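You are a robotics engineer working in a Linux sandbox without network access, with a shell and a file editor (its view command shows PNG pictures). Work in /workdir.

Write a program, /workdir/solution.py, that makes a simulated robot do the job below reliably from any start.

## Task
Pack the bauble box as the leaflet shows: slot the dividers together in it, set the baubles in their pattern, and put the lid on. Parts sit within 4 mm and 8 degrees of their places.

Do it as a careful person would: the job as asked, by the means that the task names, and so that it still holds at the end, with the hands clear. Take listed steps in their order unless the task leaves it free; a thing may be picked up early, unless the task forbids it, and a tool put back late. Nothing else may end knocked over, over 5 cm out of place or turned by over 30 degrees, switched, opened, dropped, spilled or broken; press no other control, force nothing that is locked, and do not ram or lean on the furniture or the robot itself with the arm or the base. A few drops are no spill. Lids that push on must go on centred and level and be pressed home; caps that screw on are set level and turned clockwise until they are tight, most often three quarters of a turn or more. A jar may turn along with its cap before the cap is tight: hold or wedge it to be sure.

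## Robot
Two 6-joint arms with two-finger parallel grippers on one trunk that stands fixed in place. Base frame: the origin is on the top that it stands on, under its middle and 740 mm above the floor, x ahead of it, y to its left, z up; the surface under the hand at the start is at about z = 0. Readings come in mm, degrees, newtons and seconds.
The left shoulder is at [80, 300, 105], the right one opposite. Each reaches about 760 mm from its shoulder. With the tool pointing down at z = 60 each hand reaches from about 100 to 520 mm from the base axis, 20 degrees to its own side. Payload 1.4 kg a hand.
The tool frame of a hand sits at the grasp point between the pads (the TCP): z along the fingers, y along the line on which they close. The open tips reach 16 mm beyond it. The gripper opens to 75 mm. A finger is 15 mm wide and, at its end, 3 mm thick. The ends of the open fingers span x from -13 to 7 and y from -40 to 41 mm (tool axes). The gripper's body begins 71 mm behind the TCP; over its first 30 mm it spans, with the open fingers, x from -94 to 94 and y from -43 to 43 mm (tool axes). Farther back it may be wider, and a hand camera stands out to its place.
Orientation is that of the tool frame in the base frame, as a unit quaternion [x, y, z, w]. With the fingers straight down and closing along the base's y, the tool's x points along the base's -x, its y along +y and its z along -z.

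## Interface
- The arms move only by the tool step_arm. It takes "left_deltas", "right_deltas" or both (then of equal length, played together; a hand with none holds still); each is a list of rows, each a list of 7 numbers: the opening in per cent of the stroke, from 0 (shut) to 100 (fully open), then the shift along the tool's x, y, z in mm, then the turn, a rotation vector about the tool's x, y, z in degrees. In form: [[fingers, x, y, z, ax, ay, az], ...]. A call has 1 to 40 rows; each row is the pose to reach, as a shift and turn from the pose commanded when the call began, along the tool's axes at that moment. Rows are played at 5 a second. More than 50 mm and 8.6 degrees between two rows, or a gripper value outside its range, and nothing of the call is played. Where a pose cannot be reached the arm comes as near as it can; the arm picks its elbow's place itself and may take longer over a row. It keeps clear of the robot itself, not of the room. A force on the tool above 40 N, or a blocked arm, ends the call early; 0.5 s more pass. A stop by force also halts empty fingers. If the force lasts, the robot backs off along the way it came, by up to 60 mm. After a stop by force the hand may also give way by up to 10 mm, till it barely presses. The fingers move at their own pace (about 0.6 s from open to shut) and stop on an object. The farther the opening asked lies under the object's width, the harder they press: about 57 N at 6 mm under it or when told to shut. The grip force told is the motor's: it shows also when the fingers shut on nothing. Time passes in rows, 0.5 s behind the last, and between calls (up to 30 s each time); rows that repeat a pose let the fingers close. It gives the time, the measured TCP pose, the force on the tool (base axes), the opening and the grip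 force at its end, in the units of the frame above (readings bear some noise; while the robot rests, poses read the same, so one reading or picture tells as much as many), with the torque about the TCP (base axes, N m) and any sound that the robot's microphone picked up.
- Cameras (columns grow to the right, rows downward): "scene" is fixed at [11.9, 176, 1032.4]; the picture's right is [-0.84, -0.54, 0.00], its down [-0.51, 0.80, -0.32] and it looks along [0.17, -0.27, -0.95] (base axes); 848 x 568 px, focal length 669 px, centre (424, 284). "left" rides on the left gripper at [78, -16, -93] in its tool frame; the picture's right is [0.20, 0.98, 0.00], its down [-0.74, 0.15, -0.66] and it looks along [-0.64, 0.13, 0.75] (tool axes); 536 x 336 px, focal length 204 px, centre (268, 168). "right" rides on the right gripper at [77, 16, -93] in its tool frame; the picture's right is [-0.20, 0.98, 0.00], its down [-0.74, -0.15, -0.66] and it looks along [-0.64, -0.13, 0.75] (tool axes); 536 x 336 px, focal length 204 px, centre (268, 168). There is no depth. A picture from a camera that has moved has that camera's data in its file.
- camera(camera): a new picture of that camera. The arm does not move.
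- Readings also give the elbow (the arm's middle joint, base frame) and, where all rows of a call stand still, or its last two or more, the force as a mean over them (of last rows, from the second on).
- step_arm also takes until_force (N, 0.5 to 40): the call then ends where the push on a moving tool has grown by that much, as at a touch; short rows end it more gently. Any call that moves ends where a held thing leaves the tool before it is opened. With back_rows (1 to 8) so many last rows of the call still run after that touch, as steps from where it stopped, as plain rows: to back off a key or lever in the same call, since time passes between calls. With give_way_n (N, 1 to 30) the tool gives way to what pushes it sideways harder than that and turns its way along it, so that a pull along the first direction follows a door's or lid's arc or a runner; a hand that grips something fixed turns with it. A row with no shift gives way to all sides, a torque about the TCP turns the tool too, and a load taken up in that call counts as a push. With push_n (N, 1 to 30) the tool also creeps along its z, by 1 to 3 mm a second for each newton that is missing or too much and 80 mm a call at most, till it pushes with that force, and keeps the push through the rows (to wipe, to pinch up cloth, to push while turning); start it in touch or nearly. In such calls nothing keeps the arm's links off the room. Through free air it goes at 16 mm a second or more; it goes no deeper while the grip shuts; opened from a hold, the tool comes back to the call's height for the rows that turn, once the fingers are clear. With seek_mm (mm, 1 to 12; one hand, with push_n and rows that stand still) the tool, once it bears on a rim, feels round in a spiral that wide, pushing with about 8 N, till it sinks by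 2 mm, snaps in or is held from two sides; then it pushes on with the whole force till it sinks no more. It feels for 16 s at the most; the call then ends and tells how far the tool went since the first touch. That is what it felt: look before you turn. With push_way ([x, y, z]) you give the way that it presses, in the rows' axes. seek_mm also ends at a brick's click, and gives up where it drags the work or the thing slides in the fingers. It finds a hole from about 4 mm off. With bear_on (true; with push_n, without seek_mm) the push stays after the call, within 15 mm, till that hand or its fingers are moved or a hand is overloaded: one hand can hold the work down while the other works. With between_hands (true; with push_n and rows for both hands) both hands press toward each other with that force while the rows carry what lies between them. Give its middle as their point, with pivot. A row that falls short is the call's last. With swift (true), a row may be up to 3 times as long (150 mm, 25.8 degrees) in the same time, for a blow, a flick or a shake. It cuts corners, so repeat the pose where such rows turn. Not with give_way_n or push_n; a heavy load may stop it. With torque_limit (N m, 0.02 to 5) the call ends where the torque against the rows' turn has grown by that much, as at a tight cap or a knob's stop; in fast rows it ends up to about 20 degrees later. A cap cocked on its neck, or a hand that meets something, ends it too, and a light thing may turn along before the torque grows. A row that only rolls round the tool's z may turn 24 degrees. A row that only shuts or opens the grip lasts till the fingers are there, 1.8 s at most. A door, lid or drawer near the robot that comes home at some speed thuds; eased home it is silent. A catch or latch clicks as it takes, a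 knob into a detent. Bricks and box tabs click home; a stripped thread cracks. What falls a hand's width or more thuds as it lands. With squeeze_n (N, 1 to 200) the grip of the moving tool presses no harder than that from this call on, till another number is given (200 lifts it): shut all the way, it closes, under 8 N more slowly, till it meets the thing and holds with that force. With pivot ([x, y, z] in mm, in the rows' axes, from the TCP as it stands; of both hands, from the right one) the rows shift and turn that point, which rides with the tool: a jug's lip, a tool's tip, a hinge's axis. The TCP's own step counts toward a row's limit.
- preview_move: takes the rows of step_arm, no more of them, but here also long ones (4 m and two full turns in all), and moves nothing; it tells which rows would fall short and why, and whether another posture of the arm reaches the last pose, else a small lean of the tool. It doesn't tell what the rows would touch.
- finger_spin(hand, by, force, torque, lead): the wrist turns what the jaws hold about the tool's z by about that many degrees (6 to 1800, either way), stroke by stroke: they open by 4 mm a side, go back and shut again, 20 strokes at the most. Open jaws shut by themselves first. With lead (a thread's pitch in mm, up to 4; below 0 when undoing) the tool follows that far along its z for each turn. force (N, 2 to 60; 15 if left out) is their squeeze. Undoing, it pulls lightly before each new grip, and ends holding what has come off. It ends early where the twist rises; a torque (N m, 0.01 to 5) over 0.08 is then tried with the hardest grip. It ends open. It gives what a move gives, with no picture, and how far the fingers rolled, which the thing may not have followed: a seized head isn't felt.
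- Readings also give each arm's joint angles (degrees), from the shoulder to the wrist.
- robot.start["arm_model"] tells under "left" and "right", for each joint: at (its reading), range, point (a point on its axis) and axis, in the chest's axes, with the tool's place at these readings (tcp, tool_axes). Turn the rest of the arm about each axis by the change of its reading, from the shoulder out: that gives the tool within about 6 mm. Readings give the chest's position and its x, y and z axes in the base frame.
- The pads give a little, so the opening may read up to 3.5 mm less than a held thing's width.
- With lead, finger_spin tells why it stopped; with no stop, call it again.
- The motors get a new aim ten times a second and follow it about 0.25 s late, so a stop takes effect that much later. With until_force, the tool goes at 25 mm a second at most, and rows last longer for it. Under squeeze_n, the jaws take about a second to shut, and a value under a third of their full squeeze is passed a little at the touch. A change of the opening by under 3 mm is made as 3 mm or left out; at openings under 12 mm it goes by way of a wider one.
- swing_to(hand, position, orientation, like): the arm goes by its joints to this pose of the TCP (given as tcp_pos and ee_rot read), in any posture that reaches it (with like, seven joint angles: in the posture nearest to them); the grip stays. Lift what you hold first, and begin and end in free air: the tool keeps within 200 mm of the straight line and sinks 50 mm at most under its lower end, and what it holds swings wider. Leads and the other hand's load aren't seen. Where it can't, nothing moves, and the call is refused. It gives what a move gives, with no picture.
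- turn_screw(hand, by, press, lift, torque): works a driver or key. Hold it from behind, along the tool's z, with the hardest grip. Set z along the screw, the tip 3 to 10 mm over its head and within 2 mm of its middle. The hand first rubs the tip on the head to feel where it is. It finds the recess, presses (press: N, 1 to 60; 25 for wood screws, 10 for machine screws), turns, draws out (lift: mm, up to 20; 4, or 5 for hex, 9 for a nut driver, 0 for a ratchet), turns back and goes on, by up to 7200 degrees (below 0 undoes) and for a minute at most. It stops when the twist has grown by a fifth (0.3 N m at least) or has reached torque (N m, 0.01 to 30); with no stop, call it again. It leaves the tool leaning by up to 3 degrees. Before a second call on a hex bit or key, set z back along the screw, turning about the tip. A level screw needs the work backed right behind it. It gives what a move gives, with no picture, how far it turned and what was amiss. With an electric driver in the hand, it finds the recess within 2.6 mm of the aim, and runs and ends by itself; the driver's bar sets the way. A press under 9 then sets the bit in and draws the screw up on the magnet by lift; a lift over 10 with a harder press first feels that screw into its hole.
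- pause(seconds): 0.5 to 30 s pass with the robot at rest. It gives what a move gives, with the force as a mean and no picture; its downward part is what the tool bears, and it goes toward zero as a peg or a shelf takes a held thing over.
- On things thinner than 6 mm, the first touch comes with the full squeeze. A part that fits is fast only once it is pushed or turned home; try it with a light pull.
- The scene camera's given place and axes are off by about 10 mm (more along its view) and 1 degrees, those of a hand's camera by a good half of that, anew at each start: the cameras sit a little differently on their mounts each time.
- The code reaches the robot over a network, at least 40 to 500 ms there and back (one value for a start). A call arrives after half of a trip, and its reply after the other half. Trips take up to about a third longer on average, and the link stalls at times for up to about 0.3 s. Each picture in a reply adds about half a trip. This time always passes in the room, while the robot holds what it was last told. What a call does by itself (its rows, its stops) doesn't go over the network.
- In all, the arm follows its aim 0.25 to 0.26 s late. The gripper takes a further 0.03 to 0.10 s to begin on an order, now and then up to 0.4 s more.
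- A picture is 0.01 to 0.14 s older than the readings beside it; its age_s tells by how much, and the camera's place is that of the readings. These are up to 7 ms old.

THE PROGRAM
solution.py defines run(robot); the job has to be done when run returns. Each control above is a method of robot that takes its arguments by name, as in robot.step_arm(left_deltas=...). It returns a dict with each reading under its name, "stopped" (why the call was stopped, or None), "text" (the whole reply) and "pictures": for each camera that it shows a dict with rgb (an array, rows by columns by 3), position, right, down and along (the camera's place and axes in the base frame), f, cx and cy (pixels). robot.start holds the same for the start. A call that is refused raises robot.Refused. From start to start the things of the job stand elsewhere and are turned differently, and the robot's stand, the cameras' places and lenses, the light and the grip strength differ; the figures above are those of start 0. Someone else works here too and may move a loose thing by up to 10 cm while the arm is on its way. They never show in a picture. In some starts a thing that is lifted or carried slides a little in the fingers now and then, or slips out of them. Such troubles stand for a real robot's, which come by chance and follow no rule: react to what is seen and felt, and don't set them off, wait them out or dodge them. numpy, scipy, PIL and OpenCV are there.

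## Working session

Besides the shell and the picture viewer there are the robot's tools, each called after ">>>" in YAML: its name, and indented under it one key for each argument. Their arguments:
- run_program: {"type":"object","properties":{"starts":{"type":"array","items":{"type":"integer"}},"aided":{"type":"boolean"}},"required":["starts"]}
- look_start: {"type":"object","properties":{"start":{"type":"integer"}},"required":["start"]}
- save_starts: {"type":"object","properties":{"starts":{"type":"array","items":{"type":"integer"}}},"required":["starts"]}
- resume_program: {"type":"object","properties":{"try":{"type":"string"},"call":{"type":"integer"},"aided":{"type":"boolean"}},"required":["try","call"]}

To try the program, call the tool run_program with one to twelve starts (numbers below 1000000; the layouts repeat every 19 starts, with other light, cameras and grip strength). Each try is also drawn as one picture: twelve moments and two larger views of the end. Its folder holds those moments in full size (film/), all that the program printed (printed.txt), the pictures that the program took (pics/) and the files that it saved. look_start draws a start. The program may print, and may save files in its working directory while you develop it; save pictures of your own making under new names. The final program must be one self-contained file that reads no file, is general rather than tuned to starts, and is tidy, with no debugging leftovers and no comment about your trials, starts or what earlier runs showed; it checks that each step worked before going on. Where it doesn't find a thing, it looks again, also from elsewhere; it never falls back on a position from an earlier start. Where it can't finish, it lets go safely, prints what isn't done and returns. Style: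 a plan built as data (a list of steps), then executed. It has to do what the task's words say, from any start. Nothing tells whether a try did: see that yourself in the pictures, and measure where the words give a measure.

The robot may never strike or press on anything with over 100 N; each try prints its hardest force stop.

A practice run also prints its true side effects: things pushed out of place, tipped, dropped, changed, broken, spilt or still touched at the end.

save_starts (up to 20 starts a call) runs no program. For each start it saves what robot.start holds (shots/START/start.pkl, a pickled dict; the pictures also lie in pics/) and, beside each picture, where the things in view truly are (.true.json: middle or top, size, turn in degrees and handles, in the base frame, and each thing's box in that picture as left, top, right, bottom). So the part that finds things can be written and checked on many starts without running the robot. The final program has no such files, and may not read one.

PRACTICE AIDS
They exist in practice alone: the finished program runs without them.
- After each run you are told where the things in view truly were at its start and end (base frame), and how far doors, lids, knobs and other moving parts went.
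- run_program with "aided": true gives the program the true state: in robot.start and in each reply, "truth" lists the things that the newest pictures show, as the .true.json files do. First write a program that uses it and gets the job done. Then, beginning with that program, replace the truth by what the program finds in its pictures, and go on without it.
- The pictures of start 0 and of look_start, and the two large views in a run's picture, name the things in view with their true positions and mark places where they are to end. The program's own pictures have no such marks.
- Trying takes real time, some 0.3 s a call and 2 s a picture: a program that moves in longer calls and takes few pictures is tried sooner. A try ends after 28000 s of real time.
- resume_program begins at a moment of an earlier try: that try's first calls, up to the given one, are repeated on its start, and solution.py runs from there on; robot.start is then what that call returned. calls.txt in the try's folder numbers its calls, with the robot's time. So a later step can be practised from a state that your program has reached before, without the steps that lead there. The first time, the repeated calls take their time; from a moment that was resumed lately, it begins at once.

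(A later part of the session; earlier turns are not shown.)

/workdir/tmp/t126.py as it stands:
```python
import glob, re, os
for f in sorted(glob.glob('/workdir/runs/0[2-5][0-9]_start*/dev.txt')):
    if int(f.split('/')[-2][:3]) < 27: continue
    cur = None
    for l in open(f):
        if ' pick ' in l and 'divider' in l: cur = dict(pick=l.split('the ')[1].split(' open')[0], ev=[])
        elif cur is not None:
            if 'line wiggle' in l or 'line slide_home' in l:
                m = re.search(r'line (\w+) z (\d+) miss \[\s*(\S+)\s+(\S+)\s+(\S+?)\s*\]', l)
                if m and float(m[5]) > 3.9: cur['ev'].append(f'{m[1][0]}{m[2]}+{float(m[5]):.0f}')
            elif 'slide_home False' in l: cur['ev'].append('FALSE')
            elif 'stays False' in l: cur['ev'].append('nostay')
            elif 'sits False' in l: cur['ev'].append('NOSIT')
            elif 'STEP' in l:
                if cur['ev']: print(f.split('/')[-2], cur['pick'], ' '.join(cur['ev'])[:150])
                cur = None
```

```bash
cd /workdir; cat src/arm.py; cat src/inj2.py src/inj.py
```

```text
# Moving an arm.


class Failure(Exception):
    """A step didn't work out; it may be tried again."""


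class Arm:
    """One arm, moved in true joint angles: the calibration and the joints' friction are allowed for."""

    JOINT_PACE = np.array([7.0, 7.0, 8.0, 8.0, 8.0, 8.0])
    STIFFNESS = np.array([80.0, 80.0, 80.0, 40.0, 20.0, 20.0])
    IN_THE_OPEN = np.array([20.0, -12.0, 98.0, 72.0, 90.0])
    GUARDED = np.array([[41, 13, -145, 31], [-40, 0, -119, 56], [-9, -32, -85, 22], [-19, 22, -98, 36]], float)
    BOWS = sorted(itertools.product((-10, 0, 6, 12, 20, 30, 42), (-40, -26, -14, 0, 5, 14, 26)), key=np.linalg.norm)

    def __init__(self, robot, side):
        self.robot, self.side, self.motors = robot, side, Chain(side)
        self.friction, self.sag = np.array([0.25, 0.65, 0.6, 0.3, 0.4, 0.3]), np.zeros(6)
        self.slack, self.read, self.held, self.fellow, self.adrift = 0.0, None, None, None, False
        self.take(robot.start)
        self.aim, self.grip = self.motors.tool(self.read), min(self.opening, 75.0)
        self.given_mount, self.balance = inverse(self.aim) @ picture_pose(robot.start["pictures"][side]), Balance()
        self.correct(np.zeros(len(Errors.SPREAD)))

    def errors_for(self, values):
        return Errors(values, self.motors, self.given_mount)

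    def correct(self, values):
        self.errors = self.errors_for(values)
        self.chain, self.mount = Chain(self.side, self.errors.stand), self.errors.mount

    def take(self, reply):
        """Keeps the readings of a reply."""
        read = np.delete(reply[f"{self.side}_joint angles"], 2).astype(float)
        finer = self.motors.solve(frame(self.motors.tool(read)[:3, :3], reply[f"{self.side}_tcp_pos"]))
        read = finer if np.abs(finer - read).max() < 0.3 else read
        if self.read is not None:
            self.slack = self.slack_after(self.slack, read[0] - self.read[0])
        self.read, self.opening, self.stopped = read, float(reply[f"{self.side}_opening"]), reply.get("stopped")
        if f"{self.side} hand out of reach" in reply.get("text", ""):
            self.stopped = self.stopped or "out of reach"

    @staticmethod
    def slack_after(slack, turn):
        return float(np.clip(slack - turn / Errors.PLAY, -1.0, 1.0))

    def read_for(self, q, slack=0.0):
        """The readings at true joint angles."""
        return q - self.errors.offsets(q - self.errors.offsets(q), slack)

    @property
    def joints(self):
        return self.read + self.errors.offsets(self.read, self.slack)

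    @property
    def pose(self):
        return self.chain.tool(self.joints)

    def margin(self, q):
        """How far true joint angles keep from the ends of their ranges."""
        read = self.read_for(q)
        return np.minimum(read - Chain.LOW, Chain.HIGH - read).min(axis=-1)

    def above(self, pose, height):
        """A tool pose raised by a height, and leant out a little if the arm is at the end of its range there.

        Near the arm's foot, fingers that point back are drawn out and straightened on the way.
        """
        near = np.linalg.norm((pose[..., :3, 3] - self.chain.base)[..., :2], axis=-1) < 150.0
        out = height * near * np.maximum(pose[..., 2, 0], 0.0) / np.maximum(-pose[..., 2, 2], 0.5)
        shift = np.multiply.outer(height, UP) - out[..., None] * unit(pose[..., :3, 2] * [1, 1, 0])
        pose = frame(pose[..., :3, :3] @ ry(-0.3 * out), pose[..., :3, 3] + shift)
        read, pivot = self.read_for(self.chain.solve(pose)), 30.0 * UP
        lean = np.clip(np.maximum(read[..., 3] - 85.0, (36.0 - read[..., 2]) / 4), 0.0, 0.09 * height)
        plane = rz(self.chain.sign * read[..., 0])
        turn = plane @ ry(-lean) @ np.swapaxes(plane, -1, -2) @ pose[..., :3, :3]
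        return frame(turn, apply(pose, pivot) - turn @ pivot)

    def balls(self, opening, loaded=True):
        hand = hand_balls(opening, self.motors.sign)
        return np.vstack([hand, self.held.balls()]) if self.held and loaded else hand

    def clearance(self, q, solids, opening=None, loaded=True):
        """Least gap of hand, load and forearm to the solids and the arm's upper part, and of the wrist to its axis."""
        tool = self.chain.tool(q)
        built = self.motors.solve(tool)
        _, elbow, hinge, _ = self.motors.links(built)
        balls = self.balls(self.opening if opening is None else opening, loaded)
        hand = (solids.gaps(apply(tool, balls[:, :3])) - balls[:, 3]).min(axis=-1)
        forearm = solids.gaps(np.stack([hinge, (hinge + elbow) / 2, elbow], axis=-2)) - [70.0, 45.0, 45.0]
        own = self.motors.from_upper_arm(built, balls, 0.0) - 30.0
        guarded = self.motors.from_upper_arm(self.read_for(q), self.GUARDED * [1, self.motors.sign, 1, 1], 75.0)
        wrist = np.linalg.norm((apply(tool, Chain.WRIST_IN_TOOL) - self.chain.base)[..., :2], axis=-1) - 35.0
        return np.min([hand, forearm.min(axis=-1), own, guarded, wrist], axis=0)

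    def solids(self, q, berth=45.0):
        """The arm's links and its hand, with a berth around them."""
        shoulder, elbow, hinge, tool = self.chain.links(q)
        joints = [shoulder, elbow, hinge, apply(tool, [-44, 0, -110])]
        return ([rod(a, b, 48.0 + berth) for a, b in zip(joints, joints[1:])]
                + [(tool @ frame(None, [3, 0, -60]), (90, 60, 65), 10.0 + berth)])

    def swing(self, q):
        """Goes to joint angles by the robot's own means, which also fixes the commanded pose."""
        read = self.read_for(q)
        aim = self.motors.tool(read)
        self.take(self.robot.swing_to(hand=self.side, position=aim[:3, 3].tolist(), like=np.insert(read, 2, 0).tolist(),
                                      orientation=Rotation.from_matrix(aim[:3, :3]).as_quat().tolist()))
        self.aim, self.adrift = self.motors.tool(self.read) if self.stopped else aim, bool(self.stopped)

    def send(self, aims, **options):
        """Plays motor angles, a row each; false if the robot stopped."""
        poses, last = [], self.motors.solve(self.aim)
        for aim in aims:
            for count in itertools.count(1):
                part = self.motors.tool(np.linspace(last, aim, count + 1))
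                if (strides(part) < [8.5, 49.0]).all():
                    break
            poses, last = poses + list(part[1:]), aim
        while poses:
            steps = np.array([offset_from(self.aim, pose) for pose in poses[:40]])
            count = int(np.argmax(np.r_[np.linalg.norm(steps[:, :3], axis=1) > 165.0, True]))
            rows = np.c_[np.full(count, self.grip / 0.75), steps[:count, 3:], steps[:count, :3]]
            self.take(self.robot.step_arm(**{f"{self.side}_deltas": rows.tolist()}, **options))
            if self.stopped:
                self.aim, self.adrift = self.motors.tool(self.read), True
                if self.held and "left the tool" in self.stopped:
                    raise Failure(f"{self.held.thing.name} has slipped out")
                return False
            self.aim, poses = poses[count - 1], poses[count:]
        return True

    def follow(self, path, free=True, **options):
        """Follows true joint angles, a row each. In free air it learns how far the joints trail."""
        aims, last, slack, way = [], self.joints, self.slack, np.zeros(6)
        start = last
        for q in path:
            way, slack = np.clip(way + (q - last) / 0.12, -1, 1), self.slack_after(slack, q[0] - last[0])
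            aims.append(self.read_for(q, slack) + self.sag + self.friction * way)
            last = q
        done = self.send(aims, **options)
        if done and free:
            short = np.clip(last - self.joints, -0.5, 0.5) * (np.abs(last - start) > 1.0) * (np.abs(way) == 1.0)
            self.friction = np.clip(self.friction + 0.12 * short * way, 0.1, 1.6)
            self.sag = np.clip(self.sag + 0.12 * short, -1.0, 1.0)
        return done

    def line(self, *poses, pace=12.0, free=True, **options):
        """Moves the tool in straight lines through the poses, at about so many mm a row."""
        path, last = [], self.pose
        for number, pose in enumerate(poses, 1):
            turn, shift = rotvec(last[:3, :3].T @ pose[:3, :3]), pose[:3, 3] - last[:3, 3]
            count = int(np.ceil(max(np.linalg.norm(shift), 2.5 * np.linalg.norm(turn), 0.1) / pace))
            for share in shares(count, number == len(poses)):
                path.append(self.chain.solve(frame(last[:3, :3] @ rot(turn * share), last[:3, 3] + shift * share)))
            last = pose
        if self.margin(np.array(path)).min() < -1.0:
            raise Failure("a straight move is out of reach")
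        return self.follow(path, free, **options)

    def settle(self, pose, across=0.9, height=1.3, tries=3):
        """Corrects the tool's place until it is near enough to the pose."""
        for _ in range(tries):
            miss = pose[:3, 3] - self.pose[:3, 3]
            if np.hypot(miss[0], miss[1]) < across and abs(miss[2]) < height:
                return True
            self.follow([self.chain.solve(pose)], False)
        return False

    def bowed(self, start, goal, solids, room=18.0):
        """A way between joint angles, bowed up, back or out as far as the solids ask for, and the room it spares."""
        share = np.linspace(0, 1, 25)[:, None]
        near = np.minimum(self.clearance(np.array([start, goal]), solids), room)
        wanted = np.minimum(np.minimum(near[0] + 150 * share, near[1] + 150 * (1 - share)), room)[:, 0] - 2.0
        bow = np.sin(np.pi / 2 * np.clip(np.minimum(share, 1 - share) / 0.3, 0, 1))
        best = None
        for lift, back in self.BOWS:
            path = start + (goal - start) * (share ** 2 * (3 - 2 * share) if lift or back else share)
            path = path + bow * [0, -lift, back, 0, 0, 0]
            path[1:-1] += np.clip(self.read_for(path[1:-1]), Chain.LOW + 1, Chain.HIGH - 1) - self.read_for(path[1:-1])
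            spare = (self.clearance(path, solids) - wanted).min()
            if best is None or spare > best[0]:
                best = spare, path
            if spare >= 0:
                break
        return best

    def route(self, goal, solids):
        """A way through the joints to the goal: direct, or else by way of a posture in the open."""
        spare, path = self.bowed(self.joints, goal, solids)
        if spare < -4.0:
            middle = np.r_[self.IN_THE_OPEN, (self.joints[5] + goal[5]) / 2]
            spares, legs = zip(self.bowed(self.joints, middle, solids), self.bowed(middle, goal, solids))
            if min(spares) > spare:
                spare, path = min(spares), np.vstack(legs)
        if spare < -12.0:
            raise Failure("no clear way for the arm")
        return path

    def go(self, goal, solids, **options):
        """Moves through free air to a tool pose or to joint angles."""
        path = self.route(self.chain.solve(goal) if goal.ndim == 2 else goal, solids)
        cost = np.c_[strides(self.chain.tool(path)) / [7.8, 42.0], np.abs(np.diff(path, axis=0)) / self.JOINT_PACE]
        run = np.r_[0.0, np.cumsum(cost.max(axis=1) + 1e-6)]
        stops = run[-1] * shares(int(np.ceil(run[-1])), True)
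        if not self.follow(np.column_stack([np.interp(stops, run, joint) for joint in path.T]), **options):
            raise Failure(f"the {self.side} arm stopped: {self.stopped}")
        if self.adrift or np.abs(path[-1] - self.joints).max() > 5.0:
            self.swing(path[-1])

    def set_grip(self, opening, **options):
        """Opens or shuts the fingers while the arm keeps its place, and waits till they rest."""
        self.grip, here = opening, self.read + self.sag
        for _ in range(4):
            before = self.opening
            self.send([here], **options)
            if min(abs(self.opening - before), abs(self.opening - opening) - 1.0) < 0.8:
                break

    def yielding(self, force):
        """How far the motors' aims must lie beyond the joints for the tool to push with a force."""
        places = self.chain.tool(self.joints + np.vstack([np.zeros(6), 0.01 * np.eye(6)]))[:, :3, 3]
        return np.degrees(np.degrees((places[1:] - places[0]) / 10.0) @ force / self.STIFFNESS)

    def press(self, force, rows=2):
        """Pushes down with about so many newtons, and eases off again."""
        here, beyond = self.read + self.sag, self.yielding(-force * UP)
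        done = self.send([here + share * beyond for share in [0.25, 0.5, 0.75] + [1.0] * rows])
        lowest = self.pose
        self.send([self.read + self.sag + share * beyond for share in (0.5 * done, 0.0)])
        return lowest

    def look(self):
        view = View(self.robot.camera(camera=self.side)["pictures"][self.side], self.balance, self.opening)
        view.pose, view.tool, view.arm, view.state = self.pose @ self.mount, self.pose, self, (self.read, self.slack)
        view.other_joints = self.fellow.joints
        return view


def strides(poses):
    """The turn and the shift from each pose to the next."""
    return np.linalg.norm(np.reshape([offset_from(a, b) for a, b in zip(poses, poses[1:])], (-1, 2, 3)), axis=2)


def shares(count, ease):
    """Parts of a way for so many rows; eased, one more row slows down at the end."""
    if not ease:
        return np.arange(1, count + 1) / count
    return np.r_[np.arange(1, count) / count, 1.0 - 0.25 / count, 1.0]


_set_in = Divider.set_in
ERR = {'n': 0}
def _bad(arm, put):
    import os
    s = int(os.getcwd().split('start')[-1].split('_')[0]); k = len(SPY.W.done)
    e = [0, 0, 3.5, -3.5][k] if s in (53, 100, 112, 46, 32, 56) else [[3.5, -3.5, -3.5, 3.5], [-5.5, 5.5, 5.5, -5.5], [-3.5, 3.5, 5.5, -4.5]][s % 3][k]
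    log('   INJ along', e)
    return _set_in(arm, moved(put, e * unit(np.cross(put[:3, 1], UP))))
Divider.set_in = staticmethod(_bad)
_hook = hook_in
def hook_in(arm, a, b):
    SPY.tags.append('slide_home'); r = _hook(arm, a, b); SPY.tags.pop(); log('  hook', r); return r
_do = do
def do(world, step):
    if step.kind is not Divider: raise SystemError('dividers done')
    _do(world, step)


# development only: lets parts fall on purpose, to practise the recovery
import os
_S = int(os.getcwd().split('start')[-1].split('_')[0]); _rng = np.random.default_rng(_S)
_bring = bring_over; _INJ = {5: 'own', 7: 'near', 10: 'near', 11: 'far', 13: ('own', 'near', 'far')[_S % 3]}
if _S % 2: _INJ[2] = 'low'
def bring_over(world, grasp, place):
    k = [i for i, s in enumerate(PLAN) if s.place is place][0]
    how = _INJ.pop(k, None); arm = grasp.arm; here = arm.pose
    put = _bring(world, grasp, place)
    if how is None or put is None: return put
    try:
        if how == 'near': arm.line(moved(arm.pose, rz(_rng.random() * 360) @ [_rng.uniform(20, 45), 0, 0]))
        if how == 'far': world.go(arm, arm.chain.solve(here) * 0.6 + 0.4 * arm.joints)
        if how == 'low': arm.line(arm.above(put, 55.0)); arm.settle(arm.above(put, 55.0), 0.6, 2.5, 4); arm.line(arm.above(put, 36.0), pace=4, free=False)
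    except Failure as e: log('INJ!', e)
    log('INJ!', how, grasp.thing.name, (arm.pose @ grasp.in_hand)[:3, 3], apply(inverse(world.box), (arm.pose @ grasp.in_hand)[:3, 3]))
    arm.set_grip(grasp.jaws.release); arm.robot.pause(seconds=1.0); arm.set_grip(0.0)
    raise Failure('injected slip')
```

```bash
cd /workdir/tmp; python3 t126.py | grep -v -E "^04[78]" | cut -c1-200
```

```text
027_start40 red divider cost 6 rel 5 s85+5 w85+5 w85+5 w85+5 FALSE s43+4
027_start42 green divider cost 14 rel 40 s82+6 w82+6 w82+6 nostay s82+4 w82+5 w82+5 w82+4 FALSE
027_start43 red divider cost 3 rel 5 s74+12 w74+12
027_start46 red divider cost 3 rel 0 s43+5
027_start49 red divider cost 3 rel 0 s38+6
027_start49 red divider cost 3 rel 0 s38+6
029_start51 red divider cost 3 rel 5 s43+5
029_start51 green divider cost 13 rel 40 s80+4 nostay
029_start53 red divider cost 3 rel 5 s53+7 w53+6 w53+6 s43+5
029_start56 red divider cost 3 rel 5 s42+5
029_start73 green divider cost 8 rel 0 s42+5
035_start1022 green divider cost 15 rel 30 s51+10
035_start68 red divider cost 3 rel 0 s39+7
043_start100 red divider cost 3 rel 5 s86+6 w86+6 w86+6 w86+6 FALSE s52+14 w52+12 w52+12 w52+11 FALSE
043_start103 green divider cost 15 rel 40 nostay
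043_start107 red divider cost 2 rel 5 s84+6 w84+6 w84+6 w84+6 FALSE
043_start109 red divider cost 4 rel 5 s87+6 w87+6 w87+6 w87+6 FALSE s86+5 w86+6 w86+6 w86+6 FALSE s87+6 w87+5 w87+6 w87+5 FALSE s86+5 w86+5 w86+5 w86+5 FALSE s49+6 w49+7
043_start109 red divider cost 4 rel 5 s86+6 w86+6 w86+6 w86+6 FALSE s87+5 w87+6 w87+5 w87+6 FALSE s87+5 w87+6 w87+6 w87+5 FALSE s86+6 w86+6 w86+6 w86+5 FALSE
043_start109 red divider cost 4 rel 5 s85+4 w85+6 w85+5 w85+5 FALSE s85+6 w85+6 w85+5 w85+5 FALSE s86+4 w86+5 w86+5 w86+4 FALSE s85+5 w85+6 w85+5 w85+5 FALSE
043_start109 red divider cost 4 rel 5 s86+6 w86+6 w86+6 w86+6 FALSE s85+6 w85+6 w85+6 w85+6 FALSE s85+6 w85+6 w85+6 w85+5 FALSE s86+5 w86+6 w86+5 w86+5 FALSE s48+7 w48+7 w48+7 w48+7 FALSE
043_start110 red divider cost 3 rel 5 s42+4
043_start111 green divider cost 8 rel 0 s87+4
046_start103 green divider cost 15 rel 40 nostay
046_start112 red divider cost 6 rel 10 s43+6
046_start112 green divider cost 8 rel 15 s87+5 w87+6 w87+5 w87+6 FALSE s87+5 w87+6 w87+6 w87+5 FALSE
046_start117 green divider cost 7 rel 15 s86+6 w86+5 w86+6 w86+5 FALSE s86+6 w86+6 w86+6 w86+5 FALSE
046_start53 red divider cost 3 rel 5 s53+11 w53+9 w53+8 w53+5 FALSE
050_start210 green divider cost 16 rel 40 nostay
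052_start100 green divider cost 8 rel 15 s86+6
052_start103 red divider cost 3 rel 0 s93+5
052_start103 green divider cost 19 rel 40 s80+5
052_start107 red divider cost 2 rel 5 s95+6
052_start107 green divider cost 6 rel 15 s84+5
052_start107 green divider cost 8 rel 15 s53+4
052_start112 green divider cost 8 rel 15 s85+5 s85+5 s85+5 s85+6 s85+5
052_start117 red divider cost 8 rel 15 s72+4
052_start117 green divider cost 10 rel 20 s86+5 s86+4 s86+6 s86+4 s86+5
052_start210 green divider cost 16 rel 40 nostay
052_start42 green divider cost 11 rel 30 s95+6 s52+9 w52+9 w52+9 w52+9 FALSE s95+5
052_start46 green divider cost 17 rel 40 s39+10 FALSE
052_start53 green divider cost 11 rel 25 s85+4 s52+10 w52+10 w52+10 w52+10 FALSE
054_start1059 green divider cost 9 rel 15 s39+6
054_start1090 green divider cost 8 rel 15 s86+5
054_start226 red divider cost 6 rel 10 s51+13 w51+10 w51+9 w51+8 FALSE
054_start300 red divider cost 3 rel 5 s42+4
054_start302 red divider cost 6 rel 10 s42+6
054_start305 green divider cost 25 rel 45 nostay
```

```bash
cd /workdir; awk '$1>228 && $1<262' runs/052_start42/dev.txt | cut -c1-160; echo; awk '$1>212 && $1<250' runs/052_start53/dev.txt | cut -c1-160; echo; awk '$1>285 && $1<324' runs/052_start46/dev.txt | cut -c1-160; echo; grep -n -B25 -A22 "don't get down to the green" runs/054_start305/dev.txt | cut -c1-170
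```

```text
 228.1 #107 p25     held open 1.5 [16.4  0.  35.3] | est-true [ 1.7  2.  -0.8] tilt 0/0 dyaw 0.4 
 228.1 #107 p25   over True [ 31.   -0.3 110.9  53.3 114.   53.8]
 228.1 #107 p25    INJ along -3.5
 231.8 #109 p25       line slide_home z 95 miss [0.2 0.  5.5] [ 0.1 -0.   0.1] F [-0.4, -1.5, 7.2]
 231.8 #109 p25   hook False
 239.4 #114 p25   hook True
 244.4 #117 p25       line slide_home z 52 miss [1.  0.8 8.8] [-0.5 -0.5  0.1] F [-0.6, -1.3, 10.2]
 247.4 #118 p25       line wiggle z 52 miss [2.6 0.3 8.6] [ 0.1 -1.  -0.1] F [-0.6, -1.4, 8.4]
 250.4 #119 p25       line wiggle z 52 miss [ 2.8 -0.7  8.9] [ 0.7 -1.2 -0.5] F [0.3, 0.6, 4.9]
 254.2 #120 p25       line wiggle z 52 miss [ 3.4 -0.9  8.8] [ 0.4 -1.  -0.3] F [1.2, -2.3, 6.7]
 254.2 #120 p25   slide_home False
 257.6 #123 p26     held open 1.5 [16.4  0.  35.3] | est-true [ 1.3  1.6 -0.8] tilt 0/1 dyaw 0.2 
 259.6 #125 p27     held open 1.5 [16.4  0.  35.3] | est-true [ 1.8  1.3 -0.2] tilt 0/0 dyaw -0.3 
 259.6 #125 p27   over True [ 32.5  -0.7 111.1  53.2 113.5  52.6]
 259.6 #125 p27    INJ along -3.5

 212.5 #120 p25   pick None right the green divider cost 11 rel 25 open 1.5 [ 22.8  20.9  85.   65.   67.  -62.8]
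 214.9 #122 p26     held open 1.5 [ 9.6 -0.  36.3] | est-true [0.2 3.3 1.5] tilt 1/0 dyaw -0.5 
 214.9 #122 p26   over True [ 55.5  46.5  43.2  72.1  72.4 -41. ]
 214.9 #122 p26    INJ along 3.5
 216.3 #123 p26       line slide_home z 105 miss [ 1.3 -2.2 -4. ] [-0.3  0.6  0.4] F [2.9, 4.9, 1.9]
 223.2 #129 p26       line slide_home z 85 miss [-0.2 -0.6  4.1] [ 0.1 -0.1 -0.3] F [-3.2, -7.5, -1.5]
 223.2 #129 p26   hook False
 224.3 #130 p26       line slide_home z 106 miss [-0.1 -1.1 -4.6] [-0.4  0.6  0.2] F [-1.1, 0.3, -0.6]
 229.0 #135 p26       line slide_home z 94 miss [ 1.   0.2 -3.9] [-0.1  0.4  0.1] F [4.8, 5.4, 1.8]
 231.4 #136 p26   hook True
 235.7 #139 p26       line slide_home z 52 miss [ 0.8  0.4 10.3] [ 0.5 -0.5 -0.2] F [3.1, 4.7, 5.0]
 238.5 #140 p26       line wiggle z 52 miss [ 0.9  1.  10.2] [ 0.4 -0.5 -0.1] F [4.3, 5.4, 4.5]
 241.3 #141 p26       line wiggle z 52 miss [0.6 1.3 9.6] [ 0.6 -0.9 -0.2] F [1.1, 1.1, 3.9]
 244.1 #142 p26       line wiggle z 52 miss [ 2.2  2.6 10.4] [ 1.  -1.  -0.4] F [4.6, 4.2, 5.6]
 244.1 #142 p26   slide_home False
 247.5 #145 p27     held open 1.5 [ 9.6 -0.  36.3] | est-true [0.6 3.1 4.6] tilt 0/0 dyaw 0.1 
 247.5 #145 p27     box [366.2 137.5   2.8] yaw 9.2 tilt 0.4 lanes 1.6 ([365.0, 135.0, 27.0], -171.0)
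 247.5 #145 p27   over True [ 55.4  46.4  43.7  71.7  72.3 -40.7]
 247.5 #145 p27    INJ along 3.5

 285.2 #158 p34   pick None left the green divider cost 17 rel 40 open 1.5 [ 41.1  50.7  46.7  50.2  60.6 -40.8]
 288.6 #160 p35     held open 1.5 [24.4  0.  25.6] | est-true [ 0.4 -0.5  0.4] tilt 1/3 dyaw -0.2 
 288.6 #160 p35   over True [ 28.6 -12.  126.4  30.1 105.7  20.2]
 288.6 #160 p35    INJ along -3.5
 295.7 #165 p35   hook True
 301.8 #169 p35       line slide_home z 39 miss [ 3.6 -1.8 10.3] [ 0.3 -1.  -0.2] F [-3.6, 0.3, 13.5]
 304.4 #171 p35       press [356.5 168.2  49. ] after [357.2 168.2  50. ]
 304.4 #171 p35   slide_home False
 304.4 #172 p36     held open 1.5 [24.4  0.  25.6] | est-true [ 1.2 -0.8  1.6] tilt 1/3 dyaw 0.7 
 304.4 #172 p36     stays True
 314.4 #179 p36       line come_down z 56 miss [ 4.  -2.2  4.4] [ 0.3 -0.8 -0.2] F [-1.0, -0.8, 4.8]
 316.1 #181 p36      down [ 4.  -2.1  4.5]
 318.7 #183 p36       press [361.8 167.9  59.5] after [363.3 167.4  61.1]
 323.4 #186 p37   sits True [358.3 168.8   4.2] SLOT| est-true [-0.8  0.5  0. ] tilt 0/0 dyaw -0.0
 323.4 #186 p37 STEP green divider in the second notches None
 323.4 #186 p37 STEP silver bauble in the middle EXC
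 323.4 #186 p37 PRINT Traceback (most recent call last):

50- 179.0 #106 p22   inspect the green divider True [ 419.3 -104.8    6. ] | est-true [2.3 0.2 0. ] tilt 0/0 dyaw -0.4
51- 189.3 #109 p23     refit False [ 419.3 -104.8    6. ] | est-true [2.3 0.2 0. ] tilt 0/0 dyaw -0.4 
52- 194.5 #113 p23      down [-2.  -0.6 -2.2]
53- 195.3 #115 p24     held open 1.6 [ 1.3 -0.  37. ] | est-true [-0.8  0.3  0. ] tilt 0/1 dyaw -0.5 
54- 197.6 #116 p24   pick None right the green divider cost 11 rel 15 open 1.6 [ 27.3  30.1  72.6  71.5  76.8 -59.3]
55- 200.1 #118 p25     held open 1.6 [ 1.3 -0.  37. ] | est-true [-0.1 -0.   0.5] tilt 6/6 dyaw -0.1 
56- 200.1 #118 p25   over True [ 61.9  43.2  49.8  76.4  75.2 -70.2]
57- 209.2 #126 p25       line slide_home z 83 miss [-0.8 -1.3 -4.5] [-0.6  0.2  0.2] F [2.0, 2.1, -0.3]
58- 219.3 #134 p25       press [284.8 123.8  42.4] after [284.8 124.2  43.5]
59- 219.3 #134 p25   slide_home True
60- 219.3 #135 p26     held open 1.6 [ 1.3 -0.  37. ] | est-true [0.3 0.3 3.5] tilt 0/0 dyaw -0.2 
61- 219.3 #135 p26     stays True
62- 229.9 #142 p26       line come_down z 57 miss [-0.6 -1.1  5. ] [ 0.3 -0.2  0. ] F [2.9, 6.0, 5.3]
63- 231.6 #144 p26      down [1.3 1.2 5. ]
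64- 234.2 #146 p26       press [284.3 126.3  60.3] after [284.  126.3  62.4]
65- 239.0 #149 p27   sits True [280.4 129.    5. ] SLOT| est-true [-0.2 -1.   0. ] tilt 0/0 dyaw 0.0
66- 239.0 #149 p27 STEP green divider in the first notches None
67- 241.7 #151 p28     refit True [ 467.4 -107.1    6. ] | est-true [ 2.4 -0.1  0. ] tilt 0/0 dyaw -0.3 
68- 241.7 #151 p28   inspect the green divider True [ 467.4 -107.1    6. ] | est-true [ 2.4 -0.1  0. ] tilt 0/0 dyaw -0.3
69- 251.6 #154 p29     refit False [ 467.4 -107.1    6. ] | est-true [ 2.4 -0.1  0. ] tilt 0/0 dyaw -0.3 
70- 253.8 #155 p29       line come_down z 56 miss [ 0.7 -0.6  6.5] [-0.4 -0.5  0.5] F [1.1, 0.2, 1.7]
71- 257.5 #159 p29       line come_down z 42 miss [-0.7  1.  -7. ] [ 0.6  0.6 -0.5] F [4.7, -2.4, 0.5]
72- 259.1 #161 p29      down [-0.7  0.5 -6. ]
73- 259.1 #161 p29   pick EXC left the green divider cost 20 rel 40 open 29.9 [ 40.   57.4  45.2  51.7  58.6 -44.4]
74- 259.1 #161 p29 STEP green divider in the second notches EXC
75: 259.1 #161 p29 PRINT green divider in the second notches: the fingers don't get down to the green divider
76- 267.1 #164 p29   recover None
77- 270.1 #166 p30     refit True [ 466.9 -107.     6. ] | est-true [1.9 0.  0. ] tilt 0/0 dyaw -0.4 
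78- 270.1 #166 p30   inspect the green divider True [ 466.9 -107.     6. ] | est-true [1.9 0.  0. ] tilt 0/0 dyaw -0.4
79- 274.9 #168 p31     refit False [ 466.9 -107.     6. ] | est-true [1.9 0.  0. ] tilt 0/0 dyaw -0.4 
80- 280.1 #172 p31      down [-0.2 -0.3  0.9]
81- 280.9 #174 p32     held open 1.6 [25.8 -0.  24.3] | est-true [-1.3  0.1  0. ] tilt 0/1 dyaw -0.3 
82- 283.3 #175 p32   pick None right the green divider cost 25 rel 45 open 1.6 [ 15.   30.4  77.6  56.9  47.5 -66.2]
83- 285.9 #177 p33     held open 1.6 [25.8 -0.  24.3] | est-true [ 0.   0.1 -0.3] tilt 6/6 dyaw 0.2 
84- 285.9 #177 p33   over True [ 51.6  52.7  39.2  74.5  45.3 -78.1]
85- 299.2 #189 p33       line slide_home z 69 miss [ 0.4 -0.1 -4.7] [-0.2  0.   0.6] F [-1.4, -1.6, 0.1]
86- 304.8 #193 p33       press [315.6 162.1  38.6] after [315.5 162.7  40. ]
87- 304.8 #193 p33   slide_home True
88- 304.8 #194 p34     held open 1.6 [25.8 -0.  24.3] | est-true [1.3 0.  0.6] tilt 0/0 dyaw -0.5 
89- 304.8 #194 p34     stays False
90- 308.8 #197 p35     held open 1.6 [25.8 -0.  24.3] | est-true [0.1 0.4 1.3] tilt 5/5 dyaw 0.5 
91- 308.8 #197 p35   over True [ 51.3  54.5  37.1  75.8  45.1 -78.8]
92- 321.2 #208 p35       line slide_home z 69 miss [-0.1 -0.4 -5.5] [-0.4  0.   0.4] F [-6.3, -7.0, -1.7]
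93- 326.7 #212 p35       press [316.6 160.6  38.7] after [316.7 161.2  39.7]
94- 326.7 #212 p35   slide_home True
95- 334.8 #218 p35       line come_down z 83 miss [-0.5  0.3 -6.3] [-0.4 -0.1  0.4] F [-8.8, -9.0, -3.5]
96- 340.0 #223 p35      down [ 1.6  1.7 -0. ]
97- 342.8 #225 p35       press [317.1 158.4  25.2] after [317.8 160.1  26.1]
```

```bash
cd /workdir; ls; cat build.sh; diff -r src src_053 | head -100
```

```text
__pycache__
build.sh
pics
runs
shots
solution.py
src
src_049
src_053
start0
tmp
#!/bin/bash
# usage: build.sh [extra files...]
cd /workdir/src; cat $(cat ORDER) > /workdir/solution.py; cd /workdir
for f in "$@"; do cat $f >> solution.py; done
python3 -m py_compile solution.py && wc -l solution.py
diff -r src/bauble.py src_053/bauble.py
199,200c199,200
<     light = cv2.GaussianBlur(np.log(sample(view.rgb.min(axis=2), pixels) + 20.0), (0, 0), 0.8)
<     wood = np.float32(sample(np.maximum(view.shade("wood"), view.glare), pixels) * view.clear(pixels))
---
>     light = cv2.GaussianBlur(np.log(sample(view.grey, pixels) + 20.0), (0, 0), 0.8)
>     wood = np.float32(sample(view.shade("wood"), pixels) * view.clear(pixels))
diff -r src/view.py src_053/view.py
43,44c43
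<         raw = np.asarray(picture["rgb"], np.float32)
<         self.rgb, self.glare = balance.correct(raw), np.float32(raw[..., 0] > 248)
---
>         self.rgb = balance.correct(np.asarray(picture["rgb"], np.float32))
69,70c68
<                 "pink": lambda: ramp(warm + 0.24 * self.glare, 0.2, 0.32) * ramp(-warm, -1.0, -0.8)
<                 * ramp(blue, 0.02, 0.1),
---
>                 "pink": lambda: ramp(warm, 0.2, 0.32) * ramp(-warm, -1.0, -0.8) * ramp(blue, 0.02, 0.1),
```

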